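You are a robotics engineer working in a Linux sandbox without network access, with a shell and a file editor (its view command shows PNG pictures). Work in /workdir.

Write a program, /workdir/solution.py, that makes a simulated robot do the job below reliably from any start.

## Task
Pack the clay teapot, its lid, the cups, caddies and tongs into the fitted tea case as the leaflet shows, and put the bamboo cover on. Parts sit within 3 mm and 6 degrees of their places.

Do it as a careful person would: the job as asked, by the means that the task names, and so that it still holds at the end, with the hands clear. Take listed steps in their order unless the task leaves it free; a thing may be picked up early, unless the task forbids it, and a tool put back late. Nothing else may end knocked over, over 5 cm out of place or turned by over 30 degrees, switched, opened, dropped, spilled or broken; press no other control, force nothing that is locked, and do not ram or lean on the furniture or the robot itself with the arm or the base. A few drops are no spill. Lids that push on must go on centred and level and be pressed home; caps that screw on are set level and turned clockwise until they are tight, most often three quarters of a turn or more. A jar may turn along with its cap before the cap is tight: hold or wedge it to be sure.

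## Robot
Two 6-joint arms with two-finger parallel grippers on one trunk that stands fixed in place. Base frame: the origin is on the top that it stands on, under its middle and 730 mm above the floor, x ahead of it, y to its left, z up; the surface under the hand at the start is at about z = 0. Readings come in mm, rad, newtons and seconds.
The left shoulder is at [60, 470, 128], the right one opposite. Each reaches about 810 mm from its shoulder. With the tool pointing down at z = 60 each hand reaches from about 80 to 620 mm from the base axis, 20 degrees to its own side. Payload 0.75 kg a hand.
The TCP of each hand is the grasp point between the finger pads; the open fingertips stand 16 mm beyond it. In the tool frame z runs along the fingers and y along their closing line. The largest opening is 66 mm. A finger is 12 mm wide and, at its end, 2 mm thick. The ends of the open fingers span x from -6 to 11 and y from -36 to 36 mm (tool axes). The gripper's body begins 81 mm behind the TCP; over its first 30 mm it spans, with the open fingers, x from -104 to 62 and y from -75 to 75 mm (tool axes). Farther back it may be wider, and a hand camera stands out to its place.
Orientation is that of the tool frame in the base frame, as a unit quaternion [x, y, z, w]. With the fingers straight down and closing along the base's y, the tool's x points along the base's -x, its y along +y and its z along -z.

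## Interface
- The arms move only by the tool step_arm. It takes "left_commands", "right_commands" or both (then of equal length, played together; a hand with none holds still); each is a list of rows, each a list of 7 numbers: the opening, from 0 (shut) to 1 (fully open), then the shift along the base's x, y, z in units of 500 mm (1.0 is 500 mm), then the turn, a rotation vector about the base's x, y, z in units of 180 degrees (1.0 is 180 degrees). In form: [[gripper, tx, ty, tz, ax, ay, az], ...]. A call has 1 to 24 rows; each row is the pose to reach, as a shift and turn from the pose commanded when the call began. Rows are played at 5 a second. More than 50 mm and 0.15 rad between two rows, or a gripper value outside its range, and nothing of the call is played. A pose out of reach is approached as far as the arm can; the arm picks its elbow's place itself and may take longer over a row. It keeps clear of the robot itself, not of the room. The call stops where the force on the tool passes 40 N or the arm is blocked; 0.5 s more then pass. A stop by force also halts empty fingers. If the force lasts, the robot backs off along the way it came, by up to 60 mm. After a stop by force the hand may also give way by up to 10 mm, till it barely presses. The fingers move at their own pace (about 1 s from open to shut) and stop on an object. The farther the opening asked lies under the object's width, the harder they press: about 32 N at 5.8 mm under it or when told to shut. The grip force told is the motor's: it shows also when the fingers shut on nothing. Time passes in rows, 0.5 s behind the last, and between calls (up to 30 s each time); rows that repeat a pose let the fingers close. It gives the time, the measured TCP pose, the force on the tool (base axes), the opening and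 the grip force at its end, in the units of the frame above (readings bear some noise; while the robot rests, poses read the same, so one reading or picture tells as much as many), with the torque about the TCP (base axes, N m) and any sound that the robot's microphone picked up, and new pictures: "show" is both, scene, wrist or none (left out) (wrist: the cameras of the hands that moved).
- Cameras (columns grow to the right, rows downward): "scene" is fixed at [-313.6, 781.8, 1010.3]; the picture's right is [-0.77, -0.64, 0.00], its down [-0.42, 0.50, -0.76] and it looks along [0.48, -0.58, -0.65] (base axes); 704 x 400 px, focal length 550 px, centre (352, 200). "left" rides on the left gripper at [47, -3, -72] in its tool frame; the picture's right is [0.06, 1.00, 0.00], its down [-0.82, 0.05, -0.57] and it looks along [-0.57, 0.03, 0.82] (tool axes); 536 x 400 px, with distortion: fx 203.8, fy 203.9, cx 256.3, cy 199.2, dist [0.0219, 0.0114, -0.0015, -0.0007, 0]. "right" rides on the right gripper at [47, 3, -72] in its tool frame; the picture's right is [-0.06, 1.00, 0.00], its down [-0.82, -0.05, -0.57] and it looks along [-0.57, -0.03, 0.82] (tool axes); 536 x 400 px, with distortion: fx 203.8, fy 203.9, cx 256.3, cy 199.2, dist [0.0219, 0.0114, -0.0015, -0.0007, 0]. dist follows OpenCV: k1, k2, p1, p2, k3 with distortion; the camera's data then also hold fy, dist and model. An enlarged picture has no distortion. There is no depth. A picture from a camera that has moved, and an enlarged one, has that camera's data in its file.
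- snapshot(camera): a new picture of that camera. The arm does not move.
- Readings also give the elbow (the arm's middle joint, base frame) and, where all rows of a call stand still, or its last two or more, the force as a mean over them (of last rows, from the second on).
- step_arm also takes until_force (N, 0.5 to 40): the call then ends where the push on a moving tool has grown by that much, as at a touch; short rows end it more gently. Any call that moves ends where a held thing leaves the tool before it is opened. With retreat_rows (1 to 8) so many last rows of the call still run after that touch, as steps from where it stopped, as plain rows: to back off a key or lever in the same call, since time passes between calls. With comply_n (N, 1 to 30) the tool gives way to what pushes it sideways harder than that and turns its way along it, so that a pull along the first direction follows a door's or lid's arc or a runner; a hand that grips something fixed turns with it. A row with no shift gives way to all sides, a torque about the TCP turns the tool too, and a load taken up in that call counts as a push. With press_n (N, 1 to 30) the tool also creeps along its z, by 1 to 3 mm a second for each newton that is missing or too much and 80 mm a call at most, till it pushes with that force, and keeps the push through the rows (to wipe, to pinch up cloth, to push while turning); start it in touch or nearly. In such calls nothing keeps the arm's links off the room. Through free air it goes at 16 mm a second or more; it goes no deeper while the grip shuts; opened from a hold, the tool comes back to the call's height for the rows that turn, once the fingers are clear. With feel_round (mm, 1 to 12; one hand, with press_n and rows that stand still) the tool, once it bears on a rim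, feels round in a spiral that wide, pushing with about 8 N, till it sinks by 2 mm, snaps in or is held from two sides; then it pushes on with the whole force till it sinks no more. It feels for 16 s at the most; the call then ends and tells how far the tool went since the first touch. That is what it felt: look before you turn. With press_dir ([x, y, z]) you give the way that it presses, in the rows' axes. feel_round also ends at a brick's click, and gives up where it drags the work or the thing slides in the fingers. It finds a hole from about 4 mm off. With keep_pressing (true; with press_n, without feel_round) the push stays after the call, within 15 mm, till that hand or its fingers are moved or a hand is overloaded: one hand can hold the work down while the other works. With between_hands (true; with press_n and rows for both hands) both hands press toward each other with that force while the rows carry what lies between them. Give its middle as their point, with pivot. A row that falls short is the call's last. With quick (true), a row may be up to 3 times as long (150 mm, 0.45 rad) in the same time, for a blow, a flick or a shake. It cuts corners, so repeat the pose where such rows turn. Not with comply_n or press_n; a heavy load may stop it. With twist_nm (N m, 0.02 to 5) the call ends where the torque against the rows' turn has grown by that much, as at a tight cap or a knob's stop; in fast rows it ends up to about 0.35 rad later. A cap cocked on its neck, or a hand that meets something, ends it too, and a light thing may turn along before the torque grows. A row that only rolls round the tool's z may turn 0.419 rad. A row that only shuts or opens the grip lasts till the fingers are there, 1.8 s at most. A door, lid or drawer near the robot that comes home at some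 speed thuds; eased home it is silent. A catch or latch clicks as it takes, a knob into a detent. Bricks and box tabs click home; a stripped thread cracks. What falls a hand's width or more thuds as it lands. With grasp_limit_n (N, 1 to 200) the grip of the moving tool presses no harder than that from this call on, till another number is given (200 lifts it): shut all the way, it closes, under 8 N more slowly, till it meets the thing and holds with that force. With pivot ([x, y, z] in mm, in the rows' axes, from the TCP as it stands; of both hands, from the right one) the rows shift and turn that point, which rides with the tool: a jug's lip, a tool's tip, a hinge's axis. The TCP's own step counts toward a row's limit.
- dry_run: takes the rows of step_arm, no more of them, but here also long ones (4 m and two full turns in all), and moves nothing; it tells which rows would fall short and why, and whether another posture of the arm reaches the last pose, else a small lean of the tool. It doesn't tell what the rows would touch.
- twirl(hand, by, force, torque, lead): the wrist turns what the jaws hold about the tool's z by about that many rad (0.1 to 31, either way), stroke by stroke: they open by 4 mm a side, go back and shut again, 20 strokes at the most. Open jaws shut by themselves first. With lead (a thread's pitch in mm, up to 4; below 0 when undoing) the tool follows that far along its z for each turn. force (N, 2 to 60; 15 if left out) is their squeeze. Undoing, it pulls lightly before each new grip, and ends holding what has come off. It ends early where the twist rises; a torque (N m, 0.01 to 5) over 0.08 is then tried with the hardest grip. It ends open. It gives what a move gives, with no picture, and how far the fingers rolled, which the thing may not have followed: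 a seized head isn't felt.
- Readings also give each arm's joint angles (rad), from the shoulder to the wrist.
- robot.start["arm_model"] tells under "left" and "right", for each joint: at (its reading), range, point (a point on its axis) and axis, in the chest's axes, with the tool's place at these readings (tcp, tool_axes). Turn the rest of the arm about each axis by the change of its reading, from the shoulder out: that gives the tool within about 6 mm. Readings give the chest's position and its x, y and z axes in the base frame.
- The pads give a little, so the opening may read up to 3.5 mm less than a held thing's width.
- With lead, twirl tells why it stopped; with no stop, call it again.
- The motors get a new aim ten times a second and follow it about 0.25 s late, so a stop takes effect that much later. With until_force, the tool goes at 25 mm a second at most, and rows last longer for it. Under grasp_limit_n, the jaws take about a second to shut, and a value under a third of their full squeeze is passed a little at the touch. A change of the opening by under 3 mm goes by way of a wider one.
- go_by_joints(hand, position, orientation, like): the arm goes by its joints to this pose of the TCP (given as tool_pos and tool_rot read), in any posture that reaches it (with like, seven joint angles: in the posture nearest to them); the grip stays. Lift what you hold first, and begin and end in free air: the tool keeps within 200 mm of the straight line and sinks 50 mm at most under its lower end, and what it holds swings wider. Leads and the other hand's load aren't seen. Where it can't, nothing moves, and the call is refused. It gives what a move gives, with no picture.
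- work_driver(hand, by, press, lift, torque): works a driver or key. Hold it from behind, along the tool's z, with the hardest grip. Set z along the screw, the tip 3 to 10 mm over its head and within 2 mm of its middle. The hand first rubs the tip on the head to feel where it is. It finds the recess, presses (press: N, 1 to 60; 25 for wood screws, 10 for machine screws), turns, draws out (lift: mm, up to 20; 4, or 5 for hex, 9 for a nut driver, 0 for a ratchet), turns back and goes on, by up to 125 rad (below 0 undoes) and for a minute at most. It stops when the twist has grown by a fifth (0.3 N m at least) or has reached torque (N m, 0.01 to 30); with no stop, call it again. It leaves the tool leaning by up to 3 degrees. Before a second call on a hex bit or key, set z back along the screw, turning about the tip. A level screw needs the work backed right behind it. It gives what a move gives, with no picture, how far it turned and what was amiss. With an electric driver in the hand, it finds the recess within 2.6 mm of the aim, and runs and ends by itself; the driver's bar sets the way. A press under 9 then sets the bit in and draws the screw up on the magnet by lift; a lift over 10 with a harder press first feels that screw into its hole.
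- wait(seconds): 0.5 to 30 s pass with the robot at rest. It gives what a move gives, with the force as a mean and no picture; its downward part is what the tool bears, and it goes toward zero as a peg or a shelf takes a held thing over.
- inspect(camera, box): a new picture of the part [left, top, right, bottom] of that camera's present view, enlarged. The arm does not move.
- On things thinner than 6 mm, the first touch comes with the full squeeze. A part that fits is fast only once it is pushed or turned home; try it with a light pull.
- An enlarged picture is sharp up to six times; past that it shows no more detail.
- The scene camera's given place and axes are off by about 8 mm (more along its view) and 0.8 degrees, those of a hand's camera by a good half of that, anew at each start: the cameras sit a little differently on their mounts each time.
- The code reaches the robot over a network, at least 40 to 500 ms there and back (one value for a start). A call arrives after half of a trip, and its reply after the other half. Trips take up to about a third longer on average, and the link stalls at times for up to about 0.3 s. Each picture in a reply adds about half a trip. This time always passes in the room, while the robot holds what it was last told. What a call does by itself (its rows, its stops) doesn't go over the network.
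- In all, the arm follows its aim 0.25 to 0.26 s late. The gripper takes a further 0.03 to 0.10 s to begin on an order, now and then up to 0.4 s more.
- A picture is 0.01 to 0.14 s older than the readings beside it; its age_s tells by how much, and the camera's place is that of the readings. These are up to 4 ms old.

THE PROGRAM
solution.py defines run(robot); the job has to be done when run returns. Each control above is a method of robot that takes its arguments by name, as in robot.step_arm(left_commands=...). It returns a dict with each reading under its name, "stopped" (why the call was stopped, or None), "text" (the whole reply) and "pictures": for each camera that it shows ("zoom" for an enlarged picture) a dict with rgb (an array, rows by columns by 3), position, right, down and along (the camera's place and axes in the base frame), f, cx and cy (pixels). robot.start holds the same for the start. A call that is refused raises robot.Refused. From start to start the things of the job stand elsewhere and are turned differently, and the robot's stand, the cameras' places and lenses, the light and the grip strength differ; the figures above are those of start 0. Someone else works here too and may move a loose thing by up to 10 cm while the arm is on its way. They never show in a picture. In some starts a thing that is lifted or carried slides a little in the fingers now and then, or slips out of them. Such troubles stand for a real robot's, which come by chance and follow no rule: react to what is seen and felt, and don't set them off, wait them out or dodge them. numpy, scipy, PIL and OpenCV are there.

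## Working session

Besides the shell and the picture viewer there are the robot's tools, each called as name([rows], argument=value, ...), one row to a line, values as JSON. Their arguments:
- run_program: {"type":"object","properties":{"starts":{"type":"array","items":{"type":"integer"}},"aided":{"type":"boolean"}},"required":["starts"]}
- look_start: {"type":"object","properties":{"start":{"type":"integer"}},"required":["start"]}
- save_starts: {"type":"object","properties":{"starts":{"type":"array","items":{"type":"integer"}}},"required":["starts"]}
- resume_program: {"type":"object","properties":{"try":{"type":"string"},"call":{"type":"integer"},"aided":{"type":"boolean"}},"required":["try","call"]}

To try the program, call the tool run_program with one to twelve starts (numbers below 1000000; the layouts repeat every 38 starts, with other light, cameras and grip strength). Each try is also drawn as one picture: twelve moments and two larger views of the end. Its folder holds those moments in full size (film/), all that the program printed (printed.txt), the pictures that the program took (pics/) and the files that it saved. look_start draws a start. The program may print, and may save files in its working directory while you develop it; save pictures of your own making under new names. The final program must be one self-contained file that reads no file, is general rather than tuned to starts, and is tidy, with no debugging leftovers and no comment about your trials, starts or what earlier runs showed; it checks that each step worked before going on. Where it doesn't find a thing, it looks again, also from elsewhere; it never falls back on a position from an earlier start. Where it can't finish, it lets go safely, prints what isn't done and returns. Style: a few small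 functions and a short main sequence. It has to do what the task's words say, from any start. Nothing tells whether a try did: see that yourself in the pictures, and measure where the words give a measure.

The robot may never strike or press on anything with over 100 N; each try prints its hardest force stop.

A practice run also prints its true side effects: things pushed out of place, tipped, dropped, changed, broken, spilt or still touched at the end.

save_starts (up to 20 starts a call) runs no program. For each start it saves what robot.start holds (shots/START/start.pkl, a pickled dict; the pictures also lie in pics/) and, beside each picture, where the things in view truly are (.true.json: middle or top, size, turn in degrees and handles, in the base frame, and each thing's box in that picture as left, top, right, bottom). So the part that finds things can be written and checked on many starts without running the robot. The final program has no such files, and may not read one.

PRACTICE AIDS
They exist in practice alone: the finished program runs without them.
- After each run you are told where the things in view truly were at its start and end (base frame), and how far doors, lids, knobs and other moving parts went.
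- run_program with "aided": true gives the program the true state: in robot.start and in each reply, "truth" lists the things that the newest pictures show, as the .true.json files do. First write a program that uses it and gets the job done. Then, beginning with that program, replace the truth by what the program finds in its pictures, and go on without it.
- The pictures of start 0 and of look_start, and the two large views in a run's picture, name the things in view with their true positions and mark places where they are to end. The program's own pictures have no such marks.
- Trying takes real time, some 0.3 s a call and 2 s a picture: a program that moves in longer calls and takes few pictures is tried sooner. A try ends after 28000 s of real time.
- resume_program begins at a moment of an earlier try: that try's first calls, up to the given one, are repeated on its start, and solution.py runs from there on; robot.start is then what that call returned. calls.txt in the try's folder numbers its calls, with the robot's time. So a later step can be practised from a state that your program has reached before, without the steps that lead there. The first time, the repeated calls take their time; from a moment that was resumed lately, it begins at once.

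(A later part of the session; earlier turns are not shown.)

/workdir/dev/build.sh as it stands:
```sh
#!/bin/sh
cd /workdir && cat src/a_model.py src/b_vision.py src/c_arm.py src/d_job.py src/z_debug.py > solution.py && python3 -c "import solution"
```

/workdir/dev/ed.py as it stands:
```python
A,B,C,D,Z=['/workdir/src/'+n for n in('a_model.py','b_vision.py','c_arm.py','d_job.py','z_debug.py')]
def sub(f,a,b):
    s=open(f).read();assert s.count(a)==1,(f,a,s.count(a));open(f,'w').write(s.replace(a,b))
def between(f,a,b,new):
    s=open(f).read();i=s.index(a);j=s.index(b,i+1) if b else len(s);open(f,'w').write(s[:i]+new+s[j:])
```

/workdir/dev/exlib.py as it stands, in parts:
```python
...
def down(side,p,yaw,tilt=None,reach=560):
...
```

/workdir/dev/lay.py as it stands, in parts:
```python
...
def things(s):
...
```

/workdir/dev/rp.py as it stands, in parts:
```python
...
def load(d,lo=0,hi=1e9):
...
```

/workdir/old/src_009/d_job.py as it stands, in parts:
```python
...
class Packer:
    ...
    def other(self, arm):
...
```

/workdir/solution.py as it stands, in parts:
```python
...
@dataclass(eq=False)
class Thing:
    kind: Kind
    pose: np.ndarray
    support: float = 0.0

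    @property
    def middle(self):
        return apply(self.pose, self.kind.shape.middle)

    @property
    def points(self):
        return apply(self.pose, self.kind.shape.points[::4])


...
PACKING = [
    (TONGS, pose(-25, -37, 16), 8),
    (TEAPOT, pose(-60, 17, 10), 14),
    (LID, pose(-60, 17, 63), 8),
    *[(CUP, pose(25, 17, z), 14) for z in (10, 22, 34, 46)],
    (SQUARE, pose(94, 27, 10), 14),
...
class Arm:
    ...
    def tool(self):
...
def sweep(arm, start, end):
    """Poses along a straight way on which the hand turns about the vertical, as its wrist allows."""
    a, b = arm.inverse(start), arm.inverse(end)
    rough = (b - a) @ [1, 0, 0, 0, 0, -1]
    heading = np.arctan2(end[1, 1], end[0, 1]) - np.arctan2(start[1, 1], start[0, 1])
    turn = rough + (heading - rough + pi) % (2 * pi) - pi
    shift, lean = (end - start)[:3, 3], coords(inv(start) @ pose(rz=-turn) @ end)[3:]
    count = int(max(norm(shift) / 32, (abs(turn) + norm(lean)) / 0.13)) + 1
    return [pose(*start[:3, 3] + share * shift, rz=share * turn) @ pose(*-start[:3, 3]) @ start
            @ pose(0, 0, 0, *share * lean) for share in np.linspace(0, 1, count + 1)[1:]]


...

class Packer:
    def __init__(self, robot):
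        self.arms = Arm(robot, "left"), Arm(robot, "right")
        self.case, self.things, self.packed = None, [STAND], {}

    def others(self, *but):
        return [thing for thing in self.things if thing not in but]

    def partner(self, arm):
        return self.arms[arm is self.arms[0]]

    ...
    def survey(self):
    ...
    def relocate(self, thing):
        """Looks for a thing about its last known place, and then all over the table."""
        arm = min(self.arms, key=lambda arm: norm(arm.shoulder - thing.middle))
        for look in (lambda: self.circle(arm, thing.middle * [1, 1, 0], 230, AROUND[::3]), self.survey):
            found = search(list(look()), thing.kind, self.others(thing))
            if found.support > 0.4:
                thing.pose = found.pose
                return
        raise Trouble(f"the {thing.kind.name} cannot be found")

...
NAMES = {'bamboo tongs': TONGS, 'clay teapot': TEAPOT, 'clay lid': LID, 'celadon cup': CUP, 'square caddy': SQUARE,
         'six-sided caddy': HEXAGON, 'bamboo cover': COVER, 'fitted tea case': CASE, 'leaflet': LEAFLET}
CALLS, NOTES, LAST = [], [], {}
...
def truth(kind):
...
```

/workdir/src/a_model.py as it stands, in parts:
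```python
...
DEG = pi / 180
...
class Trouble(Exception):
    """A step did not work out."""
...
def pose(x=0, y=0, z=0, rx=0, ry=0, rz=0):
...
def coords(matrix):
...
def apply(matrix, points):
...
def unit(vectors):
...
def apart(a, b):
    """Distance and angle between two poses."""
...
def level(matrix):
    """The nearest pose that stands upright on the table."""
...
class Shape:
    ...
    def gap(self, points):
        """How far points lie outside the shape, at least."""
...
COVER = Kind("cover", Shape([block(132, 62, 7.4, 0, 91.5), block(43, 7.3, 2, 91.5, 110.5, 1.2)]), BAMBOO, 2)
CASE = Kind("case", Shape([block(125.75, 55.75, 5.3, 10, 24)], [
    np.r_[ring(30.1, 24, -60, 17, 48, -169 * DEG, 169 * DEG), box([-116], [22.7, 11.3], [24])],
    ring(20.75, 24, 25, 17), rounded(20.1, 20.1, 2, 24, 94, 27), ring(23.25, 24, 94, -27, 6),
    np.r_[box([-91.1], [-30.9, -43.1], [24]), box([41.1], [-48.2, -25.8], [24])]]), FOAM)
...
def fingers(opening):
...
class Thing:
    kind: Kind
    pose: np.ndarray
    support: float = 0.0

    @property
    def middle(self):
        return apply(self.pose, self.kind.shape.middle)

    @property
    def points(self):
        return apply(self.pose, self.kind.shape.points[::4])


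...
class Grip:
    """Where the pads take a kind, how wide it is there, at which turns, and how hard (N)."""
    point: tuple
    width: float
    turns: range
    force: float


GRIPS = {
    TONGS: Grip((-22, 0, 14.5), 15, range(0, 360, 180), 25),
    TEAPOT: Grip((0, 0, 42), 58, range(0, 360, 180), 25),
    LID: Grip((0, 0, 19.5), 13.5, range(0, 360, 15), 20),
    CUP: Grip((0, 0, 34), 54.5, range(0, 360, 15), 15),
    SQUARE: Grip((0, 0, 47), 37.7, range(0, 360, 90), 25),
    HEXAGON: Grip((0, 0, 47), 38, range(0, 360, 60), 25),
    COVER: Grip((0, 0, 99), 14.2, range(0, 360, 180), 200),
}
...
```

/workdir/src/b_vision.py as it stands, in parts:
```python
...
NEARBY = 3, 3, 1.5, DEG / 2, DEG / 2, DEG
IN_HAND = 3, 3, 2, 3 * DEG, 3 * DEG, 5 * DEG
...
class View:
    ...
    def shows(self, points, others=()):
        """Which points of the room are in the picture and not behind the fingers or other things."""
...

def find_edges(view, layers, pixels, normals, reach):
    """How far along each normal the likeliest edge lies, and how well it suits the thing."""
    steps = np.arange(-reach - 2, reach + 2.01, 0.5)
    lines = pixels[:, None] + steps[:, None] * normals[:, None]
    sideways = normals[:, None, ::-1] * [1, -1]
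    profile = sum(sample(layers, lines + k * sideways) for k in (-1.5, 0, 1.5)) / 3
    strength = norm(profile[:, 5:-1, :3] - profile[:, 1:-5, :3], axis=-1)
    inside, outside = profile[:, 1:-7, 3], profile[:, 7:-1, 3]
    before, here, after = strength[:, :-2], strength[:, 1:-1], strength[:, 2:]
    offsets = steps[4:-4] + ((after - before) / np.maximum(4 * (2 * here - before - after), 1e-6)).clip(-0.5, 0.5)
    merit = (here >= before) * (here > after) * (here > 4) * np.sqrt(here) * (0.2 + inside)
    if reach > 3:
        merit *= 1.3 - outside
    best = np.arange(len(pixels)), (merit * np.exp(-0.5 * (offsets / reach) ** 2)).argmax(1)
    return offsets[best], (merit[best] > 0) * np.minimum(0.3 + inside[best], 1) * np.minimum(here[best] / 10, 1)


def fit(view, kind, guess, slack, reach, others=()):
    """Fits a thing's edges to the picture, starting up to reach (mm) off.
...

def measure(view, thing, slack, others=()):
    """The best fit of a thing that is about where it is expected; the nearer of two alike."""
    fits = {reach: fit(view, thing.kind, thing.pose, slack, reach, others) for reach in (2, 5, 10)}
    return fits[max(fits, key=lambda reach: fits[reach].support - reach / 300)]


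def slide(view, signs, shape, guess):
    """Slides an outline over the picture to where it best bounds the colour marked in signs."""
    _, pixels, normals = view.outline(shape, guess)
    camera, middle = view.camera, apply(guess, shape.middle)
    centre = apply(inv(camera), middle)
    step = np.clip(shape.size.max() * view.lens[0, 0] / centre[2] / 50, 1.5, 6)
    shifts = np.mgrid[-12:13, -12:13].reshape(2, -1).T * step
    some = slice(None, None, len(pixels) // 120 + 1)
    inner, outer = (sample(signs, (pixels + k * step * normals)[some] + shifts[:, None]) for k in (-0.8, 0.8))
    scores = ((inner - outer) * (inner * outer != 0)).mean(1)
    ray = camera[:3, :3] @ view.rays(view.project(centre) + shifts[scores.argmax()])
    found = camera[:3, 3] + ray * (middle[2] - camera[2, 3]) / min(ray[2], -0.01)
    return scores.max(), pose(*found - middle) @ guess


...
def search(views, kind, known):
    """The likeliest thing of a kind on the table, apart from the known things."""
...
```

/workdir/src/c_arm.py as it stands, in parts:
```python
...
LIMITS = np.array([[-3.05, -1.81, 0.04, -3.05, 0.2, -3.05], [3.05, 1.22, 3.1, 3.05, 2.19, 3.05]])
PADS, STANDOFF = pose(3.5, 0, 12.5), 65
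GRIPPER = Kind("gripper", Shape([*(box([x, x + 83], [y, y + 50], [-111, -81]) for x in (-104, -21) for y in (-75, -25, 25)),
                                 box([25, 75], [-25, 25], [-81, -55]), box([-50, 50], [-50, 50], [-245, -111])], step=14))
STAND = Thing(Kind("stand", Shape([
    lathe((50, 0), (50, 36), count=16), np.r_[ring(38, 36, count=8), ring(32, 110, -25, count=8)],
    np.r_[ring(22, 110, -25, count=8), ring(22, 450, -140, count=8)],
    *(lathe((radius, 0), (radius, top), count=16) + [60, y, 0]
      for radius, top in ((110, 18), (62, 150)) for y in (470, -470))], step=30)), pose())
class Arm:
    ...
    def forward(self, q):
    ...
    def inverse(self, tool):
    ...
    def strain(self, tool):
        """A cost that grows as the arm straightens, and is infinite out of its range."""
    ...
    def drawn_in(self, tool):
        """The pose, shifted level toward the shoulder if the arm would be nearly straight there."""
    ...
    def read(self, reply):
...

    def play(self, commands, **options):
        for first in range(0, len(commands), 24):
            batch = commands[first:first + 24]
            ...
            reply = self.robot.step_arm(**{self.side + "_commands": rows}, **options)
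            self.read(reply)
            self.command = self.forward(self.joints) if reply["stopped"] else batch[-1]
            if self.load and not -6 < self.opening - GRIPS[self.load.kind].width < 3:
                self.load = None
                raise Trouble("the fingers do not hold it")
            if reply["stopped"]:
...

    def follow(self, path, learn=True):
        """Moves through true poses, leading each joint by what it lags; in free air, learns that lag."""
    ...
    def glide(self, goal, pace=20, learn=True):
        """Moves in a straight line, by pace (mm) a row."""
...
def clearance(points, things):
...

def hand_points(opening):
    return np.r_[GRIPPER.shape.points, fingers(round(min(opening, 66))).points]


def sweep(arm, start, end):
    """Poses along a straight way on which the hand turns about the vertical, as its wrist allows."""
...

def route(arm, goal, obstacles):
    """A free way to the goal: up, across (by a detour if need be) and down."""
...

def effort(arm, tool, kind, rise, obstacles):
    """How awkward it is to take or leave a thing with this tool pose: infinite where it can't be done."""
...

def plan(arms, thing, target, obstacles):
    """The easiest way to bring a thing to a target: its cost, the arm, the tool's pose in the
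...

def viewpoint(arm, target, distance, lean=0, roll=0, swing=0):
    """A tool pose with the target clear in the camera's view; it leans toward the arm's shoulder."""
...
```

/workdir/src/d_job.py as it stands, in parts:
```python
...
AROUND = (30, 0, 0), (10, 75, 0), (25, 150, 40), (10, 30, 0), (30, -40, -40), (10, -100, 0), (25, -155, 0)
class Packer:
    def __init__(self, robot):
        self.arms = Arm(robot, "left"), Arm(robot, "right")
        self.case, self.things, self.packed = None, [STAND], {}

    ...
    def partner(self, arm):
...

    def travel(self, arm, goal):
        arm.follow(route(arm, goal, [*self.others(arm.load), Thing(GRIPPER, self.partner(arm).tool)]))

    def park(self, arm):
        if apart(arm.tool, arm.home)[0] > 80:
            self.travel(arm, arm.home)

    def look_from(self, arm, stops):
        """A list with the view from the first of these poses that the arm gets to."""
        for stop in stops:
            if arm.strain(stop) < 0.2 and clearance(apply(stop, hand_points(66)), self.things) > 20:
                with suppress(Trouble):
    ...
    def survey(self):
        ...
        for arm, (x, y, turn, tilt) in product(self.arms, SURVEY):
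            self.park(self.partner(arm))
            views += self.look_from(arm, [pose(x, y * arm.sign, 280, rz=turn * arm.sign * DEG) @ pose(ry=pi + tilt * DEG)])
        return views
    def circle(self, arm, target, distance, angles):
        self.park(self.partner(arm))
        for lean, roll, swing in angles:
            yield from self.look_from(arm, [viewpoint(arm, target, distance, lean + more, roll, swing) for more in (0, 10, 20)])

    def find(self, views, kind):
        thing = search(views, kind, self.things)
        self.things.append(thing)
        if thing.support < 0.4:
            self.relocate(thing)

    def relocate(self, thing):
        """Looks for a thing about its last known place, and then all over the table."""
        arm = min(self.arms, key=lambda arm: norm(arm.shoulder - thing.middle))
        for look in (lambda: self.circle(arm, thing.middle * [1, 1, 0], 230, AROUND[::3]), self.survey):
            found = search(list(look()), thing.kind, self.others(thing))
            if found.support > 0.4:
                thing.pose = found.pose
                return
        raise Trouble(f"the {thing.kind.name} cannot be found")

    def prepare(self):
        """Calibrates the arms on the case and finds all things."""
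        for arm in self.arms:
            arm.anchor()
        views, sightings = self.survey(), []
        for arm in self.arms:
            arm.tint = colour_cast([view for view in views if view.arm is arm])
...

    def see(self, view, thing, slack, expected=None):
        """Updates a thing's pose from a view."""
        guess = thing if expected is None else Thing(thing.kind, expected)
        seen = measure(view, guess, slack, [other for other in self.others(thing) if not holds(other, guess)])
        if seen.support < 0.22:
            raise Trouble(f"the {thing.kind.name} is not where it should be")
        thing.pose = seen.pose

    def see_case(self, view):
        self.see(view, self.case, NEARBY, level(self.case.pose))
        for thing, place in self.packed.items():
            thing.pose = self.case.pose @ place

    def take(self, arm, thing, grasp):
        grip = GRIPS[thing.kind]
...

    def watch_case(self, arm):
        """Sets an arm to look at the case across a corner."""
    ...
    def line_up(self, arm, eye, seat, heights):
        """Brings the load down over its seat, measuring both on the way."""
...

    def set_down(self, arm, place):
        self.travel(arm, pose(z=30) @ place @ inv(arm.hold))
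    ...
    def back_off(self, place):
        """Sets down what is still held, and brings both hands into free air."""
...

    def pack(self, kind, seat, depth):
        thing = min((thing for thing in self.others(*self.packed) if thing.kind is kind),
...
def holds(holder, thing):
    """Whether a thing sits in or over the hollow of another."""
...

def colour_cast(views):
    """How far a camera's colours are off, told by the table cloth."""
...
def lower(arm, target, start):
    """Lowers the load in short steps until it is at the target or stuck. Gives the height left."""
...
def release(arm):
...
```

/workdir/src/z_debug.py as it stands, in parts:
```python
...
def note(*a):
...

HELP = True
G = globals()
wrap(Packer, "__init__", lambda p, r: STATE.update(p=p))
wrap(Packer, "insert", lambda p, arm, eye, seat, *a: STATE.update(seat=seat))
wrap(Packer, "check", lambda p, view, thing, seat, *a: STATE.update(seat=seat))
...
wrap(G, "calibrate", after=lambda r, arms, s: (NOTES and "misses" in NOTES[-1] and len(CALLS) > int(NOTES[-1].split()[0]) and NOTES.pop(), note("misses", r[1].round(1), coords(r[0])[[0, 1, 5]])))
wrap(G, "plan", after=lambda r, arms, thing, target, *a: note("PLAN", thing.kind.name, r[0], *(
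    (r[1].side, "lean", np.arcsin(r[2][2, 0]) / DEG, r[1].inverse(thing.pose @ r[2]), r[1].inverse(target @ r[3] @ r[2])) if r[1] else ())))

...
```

```bash
cd /workdir; python3 - <<'E'
import sys;sys.path.insert(0,'dev')
from ed import *
sub(A,'''    support: float = 0.0

''','''    support: float = 0.0
    lost: bool = False

''')
sub(A,'''    """Where the pads take a kind, how wide it is there, at which turns, and how hard (N)."""''',
'''    """Where the pads take a kind, how wide it is there, at which turns, how hard (N),
    and how high over its place it arrives."""''')
sub(A,'''    force: float

''','''    force: float
    rise: float = 50

''')
sub(A,'range(0, 360, 180), 200)','range(0, 360, 180), 200, 100)')
between(B,'def measure','def slide','''def measure(view, thing, slack, others=()):
    """The best fit of a thing that is about where it is expected, or has slid down in the fingers."""
    fits = {reach + slip: fit(view, thing.kind, pose(z=-slip) @ thing.pose, slack, reach, others)
            for reach, slip in product((2, 5, 10), (0, 6, 12, 18) if slack is IN_HAND else (0,))}
    return fits[max(fits, key=lambda off: fits[off].support - off / 300)]


''')
between(C,'    def play','            self.read(reply)','''    def rows(self, commands):
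        return {self.side + "_commands": [
            [self.grip, *(aim - self.command)[:3, 3] / 500, *coords(aim @ inv(self.command))[3:] / pi] for aim in commands]}

    def allows(self, path):
        """Whether the arm can go through these poses without meeting the robot itself."""
        some = path[::-(len(path) // 24 + 1)][::-1]
        commands = [self.forward(self.inverse(tool) - self.offsets + self.lead[1]) for tool in some]
        return "meet" not in self.robot.dry_run(**self.rows(commands))["text"]

    def play(self, commands, **options):
        for first in range(0, len(commands), 24):
            batch = commands[first:first + 24]
            reply = self.robot.step_arm(**self.rows(batch), **options)
''')
sub(C,'''                self.load = None
                raise''','''                self.load.lost, self.load = True, None
                raise''')
between(C,'def route','def effort','''def hazard(corners, below):
    """The length of a way over the table; it counts fivefold where a load could fall on something."""
    line = np.vstack([np.linspace([*a, 15], [*b, 15], int(norm(b - a) / 5) + 5) for a, b in zip(corners, corners[1:])])
    over = [thing.kind.shape.gap(apply(inv(thing.pose), line)) < 35 for thing in below]
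    return len(line) + 4 * np.any(over, axis=0).sum()


def route(arm, goal, obstacles):
    """A free way to the goal: up, across (by a detour where that is safer) and down."""
    start, points = arm.tool, hand_points(66)
    if arm.load:
        points = np.r_[points, apply(inv(start), arm.load.points)]
    hang = max(-(points @ end[2, :3]).min() for end in (start, goal))
    margin = min(12, *(clearance(apply(end, points), obstacles) - 2 for end in (start, goal)))
    detours = sorted([[], *([via] for via in WAYPOINTS)],
                     key=lambda via: hazard([start[:2, 3], *via, goal[:2, 3]], obstacles if arm.load else ()))
    for detour, floor in product(detours, (85 if arm.load else 130, 140, 220)):
        high = [pose(z=max(floor + hang - end[2, 3], 0)) @ end for end in (start, goal)]
        stops = [start, high[0], *(pose(*via - end[:2, 3]) @ end for via in detour for end in high), high[1], goal]
        path = [arm.drawn_in(tool) for a, b in zip(stops, stops[1:]) if not np.allclose(a, b) for tool in sweep(arm, a, b)]
        jumps = np.diff([arm.inverse(tool) for tool in [start, *path]], axis=0)
        if (abs(jumps).max() < 0.6 and all(arm.strain(tool) < np.inf for tool in path[1:])
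                and all(clearance(apply(tool, points), obstacles) > margin for tool in path[1:]) and arm.allows(path)):
            return path
    raise Trouble("there is no free way")


''')
sub(C,'''PADS, STANDOFF = pose(3.5, 0, 12.5), 65
''','''PADS, STANDOFF = pose(3.5, 0, 12.5), 65
WAYPOINTS = np.mgrid[120:500:60, -360:361:60].reshape(2, -1).T
''')
between(C,'def plan','def viewpoint','''def plan(arms, thing, target, obstacles, shunned=()):
    """The easiest way to bring a thing to a target, if there is one: the arm, the tool's pose in the
    thing's frame, and the turn of the thing about the target, as far as its symmetry allows."""
    kind, grip, options = thing.kind, GRIPS[thing.kind], []
    near_thing, near_target = ([other for other in obstacles if not holds(other, place)] for place in (thing.pose, target))
    for arm, lean in product(arms, range(-40, 41, 10)):
        grasps = {turn: pose(rz=turn * DEG) @ pose(*grip.point, ry=pi + lean * DEG) @ inv(PADS) for turn in grip.turns}
        put = {turn: effort(arm, target @ grasp, kind, grip.rise, near_target) for turn, grasp in grasps.items()}
        for a, grasp in grasps.items():
            turns = {b: pose(rz=(b - a) * DEG) for b in put if (b - a) % (360 // kind.symmetry) == 0}
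            cost, b = min((put[b] + 0.05 * apart(thing.pose, target @ turn)[1], b) for b, turn in turns.items())
            if cost < np.inf:
                cost += effort(arm, thing.pose @ grasp, kind, 40, near_thing) + ((lean + 8) / 30) ** 2
                cost += 2 * sum(apart(thing.pose @ grasp, tool)[1] < 20 * DEG for tool in shunned)
                options.append((cost, arm, grasp, turns[b]))
    for cost, arm, grasp, turn in sorted(options, key=lambda option: option[0]):
        closer = pose(*5 * unit(arm.shoulder - thing.middle)[:2]) @ thing.pose @ grasp
        if cost < np.inf and arm.allows([*sweep(arm, arm.tool, pose(z=100) @ closer), closer]):
            return arm, grasp, turn
    return None


''')
sub(C,'''def hand_points''','''def holds(holder, place):
    """Whether a place is in or over a hollow of this thing."""
    return place[2, 3] > 6 if holder.kind is CASE else norm((holder.pose - place)[:2, 3]) < 8


def hand_points''')
between(D,'    def find','    def prepare','''    def find(self, views, kind):
        thing = search(views, kind, self.things)
        self.things.append(thing)
        if thing.support < 0.4:
            self.relocate(thing)

    def relocate(self, thing):
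        """Looks for a thing about its last known place, and then all over the table."""
        arm = min(self.arms, key=lambda arm: norm(arm.shoulder - thing.middle))
        known = self.others(thing, *(self.packed if thing is self.case else ()))
        for look in (lambda: self.circle(arm, thing.middle * [1, 1, 0], 230, AROUND[::3]), self.survey):
            found = search(list(look()), thing.kind, known)
            if found.support > 0.4:
                return self.move(thing, found.pose)
        raise Trouble(f"the {thing.kind.name} cannot be found")

    def move(self, thing, where):
        thing.pose, thing.lost = where, False
        for part, place in self.packed.items():
            part.pose = self.case.pose @ place

''')
between(D,'    def see(','    def take','''    def see(self, view, thing, slack, expected=None):
        """Updates a thing's pose from a view."""
        guess = thing if expected is None else Thing(thing.kind, expected)
        seen = measure(view, guess, slack, [other for other in self.others(thing) if not holds(other, guess.pose)])
        if seen.support < 0.22:
            thing.lost = True
            raise Trouble(f"the {thing.kind.name} is not where it should be")
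        self.move(thing, seen.pose)

    def see_case(self, view):
        if view.shows(self.case.points, self.others(self.case)).mean() > 0.1:
            self.see(view, self.case, NEARBY, level(self.case.pose))

''')
between(D,'    def watch_case','    def set_down','''    def line_up(self, arm, seat, depth):
        """Brings the load down over its seat, measuring both on the way."""
        for height in depth + np.geomspace(GRIPS[arm.load.kind].rise - depth - 5, 4, 4):
            view = arm.look()
            self.see(view, arm.load, IN_HAND)
            arm.hold = inv(arm.tool) @ arm.load.pose
            self.see_case(view)
            arm.glide(pose(z=height) @ self.case.pose @ seat @ inv(arm.hold), 12)

    def insert(self, arm, seat, depth):
        self.travel(arm, pose(z=GRIPS[arm.load.kind].rise) @ self.case.pose @ seat @ inv(arm.hold))
        for nudge in NUDGES * (2.5 if arm.load.kind is COVER else 1):
            self.line_up(arm, pose(*nudge) @ seat, depth)
            if lower(arm, self.case.pose @ pose(*nudge) @ seat, depth) < depth / 2:
                return release(arm)
            arm.glide(pose(z=25) @ arm.tool)
        raise Trouble("it does not go in")

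    def check(self, view, thing, seat, tolerance):
        self.see_case(view)
        self.see(view, thing, IN_HAND)
        off, axis = inv(self.case.pose @ seat) @ thing.pose, thing.kind.shape.middle * [[1, 1, 1], [1, 1, 2]]
        shift = norm((apply(off, axis) - axis) * [1, 1, 0.6], axis=1).min()
        if shift > tolerance or norm(coords(off)[3:5 if thing.kind.symmetry > 6 else 6]) > 1.8 * tolerance * DEG:
            raise Trouble("it does not sit right")
        self.packed[thing] = inv(self.case.pose) @ thing.pose

''')
between(D,'    def pack(','def colour_cast','''    def stage(self, thing, target):
        """Stands a thing on a free spot from which a hand can bring it to the target."""
        others = self.others(thing)
        for spot, yaw in product(sorted(WAYPOINTS, key=lambda spot: norm(spot - thing.middle[:2])), range(0, 360, 60)):
            staged = Thing(thing.kind, pose(*spot, rz=yaw * DEG))
            if yaw < 360 / thing.kind.symmetry and clearance(staged.points, others) > 24:
                way = plan(self.arms, thing, staged.pose, others)
                if way and plan(self.arms, staged, target, others):
                    arm, grasp, turn = way
                    self.take(arm, thing, grasp)
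                    return self.set_down(arm, staged.pose @ turn)
        raise Trouble("no hand can reach it")

    def bring(self, thing, seat, depth, tolerance):
        target = self.case.pose @ seat
        way = plan(self.arms, thing, target, self.others(thing), self.shunned)
        if not way:
            return self.stage(thing, target)
        arm, grasp, turn = way
        below = [place for place in self.packed.values() if norm((place - seat)[:2, 3]) < 8]
        aim = pose(*(below[-1] - seat)[:2, 3] / 2) @ seat if below else seat
        if thing.kind is COVER:
            for view in self.look_from(arm, [pose(z=15) @ target @ turn @ grasp]):
                self.see_case(view)
        self.take(arm, thing, grasp)
        self.insert(arm, aim @ turn, depth)
        self.check(arm.look(), thing, seat @ turn, tolerance)

    def pack(self, kind, seat, depth):
        thing = min((thing for thing in self.others(*self.packed) if thing.kind is kind),
                    key=lambda thing: norm(thing.middle - self.case.middle))
        self.shunned, origin = [], level(thing.pose)
        for tolerance in np.linspace(2.2, 3.2, 10):
            for lost in [other for other in self.things if other.lost]:
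                self.relocate(lost)
            if thing.pose[2, 3] < 6:
                origin = level(thing.pose)
            try:
                self.bring(thing, seat, depth, tolerance)
            except Trouble as trouble:
                print(f"{kind.name}: {trouble}")
                self.back_off(origin)
            if thing in self.packed:
                return
        raise Trouble(f"the {kind.name} cannot be packed")


''')
sub(D,'self.case, self.things, self.packed = None, [STAND], {}','self.case, self.things, self.packed, self.shunned = None, [STAND], {}, []')
between(D,'    def travel','    def look_from','''    def travel(self, arm, goal):
        """Moves an arm through free air, with the other one out of its way."""
        if goal is not arm.home:
            self.park(self.partner(arm))
        arm.follow(route(arm, goal, [*self.others(arm.load), Thing(GRIPPER, self.partner(arm).tool)]))

    def park(self, arm):
        if apart(arm.tool, arm.home)[0] > 80:
            self.travel(arm, arm.home)

''')
s=open(D).read()
s=s.replace('''            self.park(self.partner(arm))
            views +=''','''            views +=''').replace('''        self.park(self.partner(arm))
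        for lean''','''        for lean''').replace('''        self.park(self.partner(arm))
        self.travel(arm, thing''','''        self.shunned.append(thing.pose @ grasp)
        self.travel(arm, thing''')
open(D,'w').write(s)
sub(Z,'HELP = True','HELP = False')
sub(Z,'lambda p, arm, eye, seat, *a','lambda p, arm, seat, *a')
sub(Z,'''note("PLAN", thing.kind.name, r[0], *(
    (r[1].side, "lean", np.arcsin(r[2][2, 0]) / DEG, r[1].inverse(thing.pose @ r[2]), r[1].inverse(target @ r[3] @ r[2])) if r[1] else ())))''',
'''note("PLAN", thing.kind.name, *(
    (r[0].side, "lean", np.arcsin(r[1][2, 0]) / DEG, r[0].inverse(thing.pose @ r[1]), r[0].inverse(target @ r[2] @ r[1])) if r else ())))''')
E
dev/build.sh; python3 - <<'E'
import pickle,re,collections
c=collections.Counter()
for key,T,rep in pickle.load(open('/workdir/runs/011_start1/dry.pkl','rb')):c[re.sub(r'[\d.]+,? ?','',rep['text'])]+=1
for k in c.items():print(k)
E
cat runs/*/notes.txt | grep REPLY | sed -E 's/[0-9.]+,? ?//g' | cut -c1-250 | sort | uniq -c | sort -rn | head
```

```text
("right hand would fall short: row (row : the arm would meet the robot's body; short by mm and rad; no clear posture reaches the last pose from here)", 41)
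('right hand would fall short: row (row : joint at its end (is at the shoulder); short by mm and rad; no clear posture reaches the last pose from here)', 7)
('every row is in reach', 20)
("right hand would fall short: row (row : the arm would meet the robot's body; short by mm and rad; another posture of the arm reaches the last pose)", 1)
('right hand would fall short: row (row : joint at its end (is at the shoulder); short by mm and rad; another posture of the arm reaches the last pose)', 3)
      8 REPLY step_arm None ["right hand out of reach, approached as far as the arm can: row (row : the arm would meet the robot's body; short by mm and rad)", "right joints allow a turn about the tool's z of: [-]"]
      6 REPLY step_arm stopped in row (right hand): the force on the tool passed its limit at N (the readings are from after the stop); the commanded pose is now the measured one ["right joints allow a turn about the tool's z of: [-]", 'stops so far: the har
      4 REPLY step_arm stopped in row (right hand): the held thing left the tool; the commanded pose is now the measured one ["right joints allow a turn about the tool's z of: [-]", 'stopped in row (right hand): the held thing left the tool; the commanded po
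```

```bash
cd /workdir; python3 - <<'E'
import sys;sys.path.insert(0,'dev')
from ed import *
sub(A,'''    lost: bool = False
''','''    lost: bool = False
    tried: tuple = ()
''')
sub(A,'''class Thing:
''','''class Thing:
    """A thing in the room, how well the pictures bear it out, and the tool poses tried on it."""
''')
sub(C,', obstacles, shunned=()):',', obstacles):')
sub(C,'for tool in shunned)','for tool in thing.tried)')
sub(C,'arm.allows([*sweep(arm, arm.tool, pose(z=100) @ closer), closer])','arm.allows([*sweep(arm, arm.tool, pose(z=100) @ closer), closer])')
sub(C,'''    return [pose(*start[:3, 3] + share * shift, rz=share * turn) @ pose(*-start[:3, 3]) @ start
            @ pose(0, 0, 0, *share * lean) for share''','''    return [arm.drawn_in(pose(*start[:3, 3] + share * shift, rz=share * turn) @ pose(*-start[:3, 3]) @ start
                         @ pose(0, 0, 0, *share * lean)) for share''')
sub(C,'path = [arm.drawn_in(tool) for a, b','path = [tool for a, b')
sub(D,'self.case, self.things, self.packed, self.shunned = None, [STAND], {}, []','self.case, self.things, self.packed = None, [STAND], {}')
sub(D,'        self.shunned.append(thing.pose @ grasp)\n','        thing.tried += (thing.pose @ grasp,)\n')
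sub(D,', self.others(thing), self.shunned)',', self.others(thing))')
sub(D,'self.shunned, origin = [], level(thing.pose)','origin = level(thing.pose)')
sub(D,'''                return self.move(thing, found.pose)''','''                thing.lost, thing.tried = False, ()
                return self.move(thing, found.pose)''')
sub(D,'thing.pose, thing.lost = where, False','thing.pose = where')
sub(D,'''

class Packer:''','''NUDGES = 1.2 * np.array([(0, 0), (0, 1), (0, -1), (1, 0), (-1, 0)])


class Packer:''')
E
dev/build.sh; cat > dev/t5.py <<'E'
import sys,pickle,time;sys.path[:0]=['/workdir','/workdir/dev']
from solution import *
import solution as S
import lay
class R: pass
def trial(s,rng=None):
    r=R();r.start=pickle.load(open(f'shots/{s}/start.pkl','rb'));LAST['truth']=lay.things(s);NOTES.clear()
    p=Packer(r);p.things+=[t for k in NAMES.values() for t in truth(k)];p.case=[t for t in p.things if t.kind is CASE][0];out=[];t0=time.time()
    if rng:
        for t in p.things:
            if t.kind in GRIPS:
                for _ in range(50):
                    n=Thing(t.kind,pose(*unit(rng.normal(size=2))*rng.uniform(30,100))@t.pose@pose(rz=rng.normal()*.3))
                    if clearance(n.points,p.others(t))>15 and n.points[:,0].min()>-40 and min(norm((n.middle-a.shoulder)[:2]) for a in p.arms)<620:t.pose=n.pose;break
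    def follow(a,path):
        a.joints=a.inverse(path[-1])
        if a.load:a.load.pose=a.tool@a.hold
    for a in p.arms:
        a.follow=lambda path,learn=0,a=a:follow(a,path);a.look=lambda:1;a.allows=lambda path:True;a.set_fingers=lambda *a,**k:0;a.anchor=lambda:0
    p.see=p.see_case=lambda *a:0;LAST.update(left_ft_force=0,right_ft_force=0)
    n=[len(p.survey())]+[len(list(p.circle(a,p.case.middle,160,AROUND))) for a in p.arms]
    if n!=[12,7,7]:out.append(str(n))
    try:
        for kind,seat,depth in PACKING:p.pack(kind,seat,depth)
        for a in p.arms:p.park(a)
    except Trouble as e:out.append(str(e))
    P=[n.split('[')[0][7:] for n in NOTES if 'PLAN' in n]
    print(s,*out,len(P),[x for x in P if '40' in x][:5],round(time.time()-t0),flush=True)
if __name__=='__main__':
  for s in map(int,sys.argv[1:]) if sys.argv[1:] else range(38):trial(s%38,np.random.default_rng(s) if s>37 else None)
E
export OMP_NUM_THREADS=1; (timeout 500 python3 dev/t5.py $(seq 0 2 37) > dev/t5a.txt 2>&1 & timeout 500 python3 dev/t5.py $(seq 1 2 37) > dev/t5b.txt 2>&1; wait); cat dev/t5a.txt dev/t5b.txt | paste -sd'|'
```

```text
0 10 [] 14|2 10 [] 15|4 10 ['cover left lean -40.00 '] 17|6 10 ['cover left lean -40.00 '] 17|8 10 ['cover left lean -40.00 '] 16|10 10 [] 16|12 18 [] 15|14 10 [] 13|16 10 [] 16|18 10 [] 15|20 10 [] 14|22 10 [] 14|24 10 [] 17|26 10 [] 17|28 [12, 6, 7] 10 [] 18|30 10 [] 18|32 10 [] 15|34 10 ['cover left lean -40.00 '] 14|36 10 [] 13|1 10 [] 15|3 10 [] 17|5 10 [] 16|7 10 [] 17|9 10 [] 16|11 10 [] 14|13 10 [] 13|15 10 [] 15|17 10 ['cover left lean -40.00 '] 15|19 10 [] 17|21 10 [] 17|23 10 ['cover left lean -40.00 '] 14|25 10 [] 17|27 10 [] 15|29 10 [] 16|31 10 [] 16|33 10 [] 13|35 10 [] 16|37 10 ['cover left lean -40.00 '] 13
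```

```bash
cd /workdir; export OMP_NUM_THREADS=1; cp solution.py /tmp/sol_012.py; nohup python3 dev/t5.py $(seq 38 90) > dev/t5a.txt 2>&1 &
```

```text
(no output)
```

run_program(starts=[42,45,49,50,51,53,55,61,64,65,70,72], aided=true)

```text
start 42: the program ran to its end; ended at 700 s after 444 calls; force stops 0; side effects: none; picture: runs/012_start42/film.png
truly, at the start (base frame, mm): fitted tea case middle [353.0, -35.0, 12.0], turned -96.0 degrees; bamboo tongs middle [500.0, -296.0, 9.0], turned 85.0 degrees; clay teapot middle [177.0, 223.0, 30.0], turned 50.0 degrees; clay lid middle [361.0, 211.0, 13.0], turned 44.0 degrees; celadon cup middle [159.0, -67.0, 19.0], turned 88.0 degrees; celadon cup middle [391.0, -301.0, 19.0], turned -49.0 degrees; celadon cup middle [160.0, -154.0, 19.0], turned 26.0 degrees; celadon cup middle [88.0, -317.0, 19.0], turned 163.0 degrees; square caddy middle [33.0, -204.0, 31.0], turned -98.0 degrees; six-sided caddy middle [488.0, -138.0, 31.0], turned -119.0 degrees; bamboo cover middle [581.0, 283.0, 56.0], turned 48.0 degrees; leaflet middle [644.0, -162.0, 133.0], turned -90.0 degrees
truly, at the end (base frame, mm): fitted tea case middle [353.0, -35.0, 12.0], turned -96.0 degrees; bamboo cover middle [354.0, -35.0, 66.0], turned -96.0 degrees
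lid: it does not sit right
444 calls 1800 s 201 cpu 1 troubles

start 45: the program ran to its end; ended at 740 s after 575 calls; force stops 0; side effects: none; picture: runs/012_start45/film.png
truly, at the start (base frame, mm): fitted tea case middle [256.0, -33.0, 12.0], turned -86.0 degrees; bamboo tongs middle [398.0, 76.0, 9.0], turned -53.0 degrees; clay teapot middle [185.0, 368.0, 30.0], turned 12.0 degrees; clay lid middle [246.0, 192.0, 13.0], turned -165.0 degrees; celadon cup middle [197.0, -259.0, 19.0], turned 7.0 degrees; celadon cup middle [40.0, -112.0, 19.0], turned -157.0 degrees; celadon cup middle [94.0, -220.0, 19.0], turned -173.0 degrees; celadon cup middle [297.0, -362.0, 19.0], turned -157.0 degrees; square caddy middle [151.0, -366.0, 31.0], turned 74.0 degrees; six-sided caddy middle [331.0, -241.0, 31.0], turned 136.0 degrees; bamboo cover middle [463.0, 371.0, 56.0], turned -110.0 degrees; leaflet middle [566.0, -132.0, 133.0], turned -92.0 degrees
truly, at the end (base frame, mm): fitted tea case middle [256.0, -33.0, 12.0], turned -86.0 degrees; bamboo cover middle [256.0, -32.0, 66.0], turned -86.0 degrees
square caddy: it does not sit right
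square caddy: the square caddy is not where it should be
square caddy: the square caddy is not where it should be
575 calls 1932 s 226 cpu 3 troubles

start 49: the program ran to its end; ended at 685 s after 434 calls; force stops 0; side effects: none; picture: runs/012_start49/film.png
truly, at the start (base frame, mm): fitted tea case middle [322.0, 41.0, 12.0], turned -95.0 degrees; bamboo tongs middle [429.0, -97.0, 9.0], turned -85.0 degrees; clay teapot middle [161.0, 214.0, 30.0], turned -164.0 degrees; clay lid middle [337.0, 247.0, 13.0], turned -40.0 degrees; celadon cup middle [242.0, -191.0, 19.0], turned -33.0 degrees; celadon cup middle [166.0, 63.0, 19.0], turned -99.0 degrees; celadon cup middle [444.0, -381.0, 19.0], turned 167.0 degrees; celadon cup middle [137.0, -179.0, 19.0], turned -89.0 degrees; square caddy middle [433.0, -248.0, 31.0], turned 161.0 degrees; six-sided caddy middle [347.0, -239.0, 31.0], turned -109.0 degrees; bamboo cover middle [562.0, 253.0, 56.0], turned 0.0 degrees; leaflet middle [628.0, -117.0, 133.0], turned -88.0 degrees
truly, at the end (base frame, mm): fitted tea case middle [322.0, 41.0, 12.0], turned -95.0 degrees; bamboo cover middle [322.0, 42.0, 66.0], turned -95.0 degrees
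434 calls 1779 s 202 cpu 0 troubles

start 50: the program ran to its end; ended at 393 s after 200 calls; force stops 0; side effects: none; picture: runs/012_start50/film.png
truly, at the start (base frame, mm): fitted tea case middle [318.0, -16.0, 12.0], turned -88.0 degrees; bamboo tongs middle [453.0, -7.0, 9.0], turned 49.0 degrees; clay teapot middle [176.0, 160.0, 30.0], turned 19.0 degrees; clay lid middle [303.0, 215.0, 13.0], turned -163.0 degrees; celadon cup middle [150.0, -188.0, 19.0], turned 136.0 degrees; celadon cup middle [236.0, -293.0, 19.0], turned -97.0 degrees; celadon cup middle [178.0, 28.0, 19.0], turned 25.0 degrees; celadon cup middle [370.0, -241.0, 19.0], turned -56.0 degrees; square caddy middle [165.0, -80.0, 31.0], turned 148.0 degrees; six-sided caddy middle [379.0, -329.0, 31.0], turned -168.0 degrees; bamboo cover middle [574.0, 263.0, 56.0], turned -41.0 degrees; leaflet middle [635.0, -211.0, 133.0], turned -92.0 degrees
truly, at the end (base frame, mm): fitted tea case middle [318.0, -16.0, 12.0], turned -88.0 degrees; bamboo tongs middle [562.0, 94.0, 9.0], turned 50.0 degrees; clay teapot middle [176.0, 160.0, 30.0], turned 19.0 degrees; clay lid middle [303.0, 215.0, 13.0], turned -163.0 degrees; celadon cup middle [150.0, -188.0, 19.0], turned 136.0 degrees; celadon cup middle [236.0, -293.0, 19.0], turned -97.0 degrees; celadon cup middle [178.0, 28.0, 19.0], turned 25.0 degrees; celadon cup middle [370.0, -241.0, 19.0], turned -56.0 degrees; square caddy middle [165.0, -80.0, 31.0], turned 148.0 degrees; six-sided caddy middle [379.0, -329.0, 31.0], turned -168.0 degrees; bamboo cover middle [574.0, 263.0, 56.0], turned -41.0 degrees
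tongs: the fingers do not hold it
tongs: the tongs is not where it should be
tongs: no hand can reach it
tongs: no hand can reach it
tongs: no hand can reach it
tongs: no hand can reach it
tongs: no hand can reach it
tongs: no hand can reach it
tongs: no hand can reach it
Stopped, as the tongs cannot be packed. Not in place: tongs, teapot, lid, cup, cup, cup, cup, square caddy, six-sided caddy, cover
200 calls 1225 s 191 cpu 10 troubles

start 51: the program ran to its end; ended at 688 s after 493 calls; force stops 0; side effects: none; picture: runs/012_start51/film.png
truly, at the start (base frame, mm): fitted tea case middle [315.0, 50.0, 12.0], turned -90.0 degrees; bamboo tongs middle [140.0, -9.0, 9.0], turned -125.0 degrees; clay teapot middle [64.0, 287.0, 30.0], turned 170.0 degrees; clay lid middle [259.0, 260.0, 13.0], turned -112.0 degrees; celadon cup middle [173.0, 127.0, 19.0], turned 43.0 degrees; celadon cup middle [298.0, -243.0, 19.0], turned 6.0 degrees; celadon cup middle [184.0, -126.0, 19.0], turned 118.0 degrees; celadon cup middle [440.0, 45.0, 19.0], turned -105.0 degrees; square caddy middle [427.0, -205.0, 31.0], turned 125.0 degrees; six-sided caddy middle [284.0, -318.0, 31.0], turned 14.0 degrees; bamboo cover middle [564.0, 340.0, 56.0], turned -123.0 degrees; leaflet middle [624.0, -48.0, 133.0], turned -92.0 degrees
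truly, at the end (base frame, mm): fitted tea case middle [315.0, 50.0, 12.0], turned -90.0 degrees; bamboo cover middle [315.0, 51.0, 66.0], turned 90.0 degrees
lid: it does not sit right
lid: it does not sit right
lid: it does not sit right
493 calls 1854 s 216 cpu 3 troubles

start 53: the program ran to its end; ended at 583 s after 415 calls; force stops 0; side effects: none; picture: runs/012_start53/film.png
truly, at the start (base frame, mm): fitted tea case middle [322.0, -51.0, 12.0], turned 90.0 degrees; bamboo tongs middle [352.0, 195.0, 9.0], turned -119.0 degrees; clay teapot middle [213.0, 154.0, 30.0], turned 168.0 degrees; clay lid middle [451.0, -11.0, 13.0], turned -5.0 degrees; celadon cup middle [448.0, -197.0, 19.0], turned 86.0 degrees; celadon cup middle [70.0, -86.0, 19.0], turned 3.0 degrees; celadon cup middle [330.0, -274.0, 19.0], turned -171.0 degrees; celadon cup middle [55.0, -190.0, 19.0], turned 54.0 degrees; square caddy middle [212.0, -28.0, 31.0], turned -21.0 degrees; six-sided caddy middle [452.0, -96.0, 31.0], turned -17.0 degrees; bamboo cover middle [543.0, 315.0, 56.0], turned -50.0 degrees; leaflet middle [644.0, -198.0, 133.0], turned -89.0 degrees
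truly, at the end (base frame, mm): fitted tea case middle [324.0, -51.0, 12.0], turned 90.0 degrees; bamboo cover middle [324.0, -51.0, 66.0], turned -90.0 degrees
415 calls 1647 s 193 cpu 0 troubles

start 55: the program ran to its end; ended at 149 s after 87 calls; force stops 0; side effects: none; picture: runs/012_start55/film.png
truly, at the start (base frame, mm): fitted tea case middle [355.0, -77.0, 12.0], turned -91.0 degrees; bamboo tongs middle [486.0, -49.0, 9.0], turned 66.0 degrees; clay teapot middle [306.0, 153.0, 30.0], turned -3.0 degrees; clay lid middle [315.0, 231.0, 13.0], turned 170.0 degrees; celadon cup middle [120.0, -164.0, 19.0], turned 62.0 degrees; celadon cup middle [196.0, -267.0, 19.0], turned -92.0 degrees; celadon cup middle [147.0, -42.0, 19.0], turned -67.0 degrees; celadon cup middle [445.0, -332.0, 19.0], turned -84.0 degrees; square caddy middle [462.0, -212.0, 31.0], turned -85.0 degrees; six-sided caddy middle [240.0, -362.0, 31.0], turned -80.0 degrees; bamboo cover middle [557.0, 215.0, 56.0], turned -97.0 degrees; leaflet middle [641.0, -163.0, 133.0], turned -90.0 degrees
truly, at the end (base frame, mm): fitted tea case middle [355.0, -77.0, 12.0], turned -91.0 degrees; bamboo tongs middle [486.0, -49.0, 9.0], turned 66.0 degrees; clay teapot middle [306.0, 153.0, 30.0], turned -3.0 degrees; clay lid middle [315.0, 231.0, 13.0], turned 170.0 degrees; celadon cup middle [120.0, -164.0, 19.0], turned 62.0 degrees; celadon cup middle [196.0, -267.0, 19.0], turned -92.0 degrees; celadon cup middle [147.0, -42.0, 19.0], turned -67.0 degrees; celadon cup middle [445.0, -332.0, 19.0], turned -84.0 degrees; square caddy middle [462.0, -212.0, 31.0], turned -85.0 degrees; six-sided caddy middle [240.0, -362.0, 31.0], turned -80.0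 degrees; bamboo cover middle [557.0, 215.0, 56.0], turned -97.0 degrees; leaflet middle [641.0, -163.0, 133.0], turned -90.0 degrees
*a, **k)
  File "solution.py", line 416, in search
    for spot in spots(views, kind, 6, known):
                ~~~~~^^^^^^^^^^^^^^^^^^^^^^^
  File "solution.py", line 410, in spots
    return TABLE[peaks][np.argsort(-patches[peaks])[:count]]
           ~~~~~^^^^^^^
IndexError: boolean index did not match indexed array along axis 0; size of axis is 230 but size of corresponding boolean axis is 4

87 calls 435 s 54 cpu 0 troubles

start 61: the program ran to its end; ended at 664 s after 465 calls; force stops 0; side effects: none; picture: runs/012_start61/film.png
truly, at the start (base frame, mm): fitted tea case middle [318.0, -91.0, 12.0], turned -93.0 degrees; bamboo tongs middle [440.0, 76.0, 9.0], turned -112.0 degrees; clay teapot middle [246.0, 195.0, 30.0], turned 36.0 degrees; clay lid middle [174.0, -133.0, 13.0], turned 88.0 degrees; celadon cup middle [166.0, -42.0, 19.0], turned 159.0 degrees; celadon cup middle [368.0, -315.0, 19.0], turned -91.0 degrees; celadon cup middle [462.0, -246.0, 19.0], turned -134.0 degrees; celadon cup middle [250.0, -346.0, 19.0], turned 150.0 degrees; square caddy middle [431.0, -100.0, 31.0], turned -118.0 degrees; six-sided caddy middle [464.0, -462.0, 31.0], turned 111.0 degrees; bamboo cover middle [582.0, 171.0, 56.0], turned 86.0 degrees; leaflet middle [635.0, -201.0, 133.0], turned -93.0 degrees
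truly, at the end (base frame, mm): fitted tea case middle [319.0, -91.0, 12.0], turned -93.0 degrees; bamboo cover middle [319.0, -90.0, 66.0], turned 87.0 degrees
tongs: it does not sit right
465 calls 1816 s 215 cpu 1 troubles

start 64: the program ran to its end; ended at 634 s after 469 calls; force stops 0; side effects: none; picture: runs/012_start64/film.png
truly, at the start (base frame, mm): fitted tea case middle [275.0, 2.0, 12.0], turned -86.0 degrees; bamboo tongs middle [413.0, 13.0, 9.0], turned -113.0 degrees; clay teapot middle [83.0, 298.0, 30.0], turned 67.0 degrees; clay lid middle [120.0, 18.0, 13.0], turned -121.0 degrees; celadon cup middle [120.0, -224.0, 19.0], turned 101.0 degrees; celadon cup middle [79.0, -321.0, 19.0], turned -35.0 degrees; celadon cup middle [202.0, 213.0, 19.0], turned 92.0 degrees; celadon cup middle [259.0, -199.0, 19.0], turned 19.0 degrees; square caddy middle [339.0, -274.0, 31.0], turned -70.0 degrees; six-sided caddy middle [318.0, -412.0, 31.0], turned -70.0 degrees; bamboo cover middle [490.0, 318.0, 56.0], turned -157.0 degrees; leaflet middle [584.0, -67.0, 133.0], turned -91.0 degrees
truly, at the end (base frame, mm): fitted tea case middle [275.0, 2.0, 12.0], turned -86.0 degrees; bamboo cover middle [275.0, 1.0, 66.0], turned 94.0 degrees
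cup: the cup is not where it should be
cup: it does not sit right
469 calls 1742 s 204 cpu 2 troubles

start 65: the program ran to its end; ended at 773 s after 507 calls; force stops 0; side effects: none; picture: runs/012_start65/film.png
truly, at the start (base frame, mm): fitted tea case middle [261.0, -38.0, 12.0], turned -71.0 degrees; bamboo tongs middle [466.0, -17.0, 9.0], turned 85.0 degrees; clay lid middle [309.0, 177.0, 13.0], turned 83.0 degrees; celadon cup middle [180.0, -280.0, 19.0], turned -90.0 degrees; celadon cup middle [316.0, -445.0, 19.0], turned -136.0 degrees; celadon cup middle [384.0, -284.0, 19.0], turned -73.0 degrees; celadon cup middle [219.0, -376.0, 19.0], turned 139.0 degrees; square caddy middle [408.0, 4.0, 31.0], turned -121.0 degrees; six-sided caddy middle [413.0, -159.0, 31.0], turned -109.0 degrees; bamboo cover middle [524.0, 296.0, 56.0], turned -30.0 degrees; leaflet middle [622.0, -201.0, 133.0], turned -86.0 degrees
truly, at the end (base frame, mm): fitted tea case middle [261.0, -38.0, 12.0], turned -71.0 degrees; bamboo cover middle [262.0, -38.0, 66.0], turned -71.0 degrees
tongs: it does not sit right
lid: it does not sit right
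cover: it does not sit right
507 calls 1951 s 218 cpu 3 troubles

start 70: the program ran to its end; ended at 815 s after 594 calls; force stops 0; side effects: none; picture: runs/012_start70/film.png
truly, at the start (base frame, mm): fitted tea case middle [196.0, 43.0, 12.0], turned -82.0 degrees; bamboo tongs middle [363.0, 75.0, 9.0], turned 80.0 degrees; clay lid middle [110.0, 223.0, 13.0], turned 4.0 degrees; celadon cup middle [106.0, -337.0, 19.0], turned -152.0 degrees; celadon cup middle [52.0, -147.0, 19.0], turned 8.0 degrees; celadon cup middle [336.0, -150.0, 19.0], turned 86.0 degrees; celadon cup middle [185.0, -154.0, 19.0], turned 35.0 degrees; square caddy middle [375.0, -68.0, 31.0], turned -48.0 degrees; six-sided caddy middle [84.0, -252.0, 31.0], turned -6.0 degrees; bamboo cover middle [417.0, 382.0, 56.0], turned -22.0 degrees; leaflet middle [540.0, -90.0, 133.0], turned -89.0 degrees
truly, at the end (base frame, mm): fitted tea case middle [197.0, 43.0, 12.0], turned -83.0 degrees; bamboo tongs middle [159.0, 62.0, 25.0], turned -83.0 degrees; clay teapot middle [175.0, 332.0, 30.0], turned -44.0 degrees; clay lid middle [110.0, 223.0, 13.0], turned 4.0 degrees; celadon cup middle [106.0, -337.0, 19.0], turned -152.0 degrees; celadon cup middle [52.0, -147.0, 19.0], turned 8.0 degrees; celadon cup middle [336.0, -150.0, 19.0], turned 86.0 degrees; celadon cup middle [185.0, -154.0, 19.0], turned 35.0 degrees; square caddy middle [375.0, -68.0, 31.0], turned -48.0 degrees; six-sided caddy middle [84.0, -252.0, 31.0], turned -6.0 degrees; bamboo cover middle [417.0, 382.0, 56.0], turned -22.0 degrees
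tongs: it does not sit right
tongs: the fingers do not hold it
tongs: the tongs is not where it should be
tongs: the tongs is not where it should be
tongs: the tongs is not where it should be
tongs: the tongs is not where it should be
tongs: the tongs is not where it should be
tongs: the tongs is not where it should be
tongs: the tongs is not where it should be
tongs: the tongs is not where it should be
Stopped, as the tongs cannot be packed. Not in place: tongs, teapot, lid, cup, cup, cup, cup, square caddy, six-sided caddy, cover
594 calls 1913 s 252 cpu 12 troubles

start 72: the program ran to its end; ended at 634 s after 440 calls; force stops 0; side effects: none; picture: runs/012_start72/film.png
truly, at the start (base frame, mm): fitted tea case middle [309.0, -83.0, 12.0], turned -93.0 degrees; bamboo tongs middle [142.0, -138.0, 9.0], turned -125.0 degrees; clay teapot middle [196.0, 287.0, 30.0], turned 148.0 degrees; clay lid middle [346.0, 170.0, 13.0], turned -24.0 degrees; celadon cup middle [200.0, 149.0, 19.0], turned 62.0 degrees; celadon cup middle [242.0, -325.0, 19.0], turned 79.0 degrees; celadon cup middle [296.0, -446.0, 19.0], turned 22.0 degrees; celadon cup middle [105.0, -270.0, 19.0], turned -36.0 degrees; square caddy middle [159.0, 4.0, 31.0], turned -160.0 degrees; six-sided caddy middle [504.0, -348.0, 31.0], turned 74.0 degrees; bamboo cover middle [563.0, 228.0, 56.0], turned -176.0 degrees; leaflet middle [646.0, -153.0, 133.0], turned -88.0 degrees
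truly, at the end (base frame, mm): fitted tea case middle [309.0, -83.0, 12.0], turned -93.0 degrees; bamboo cover middle [310.0, -83.0, 66.0], turned 87.0 degrees
cup: it does not sit right
440 calls 1723 s 200 cpu 1 troubles
```

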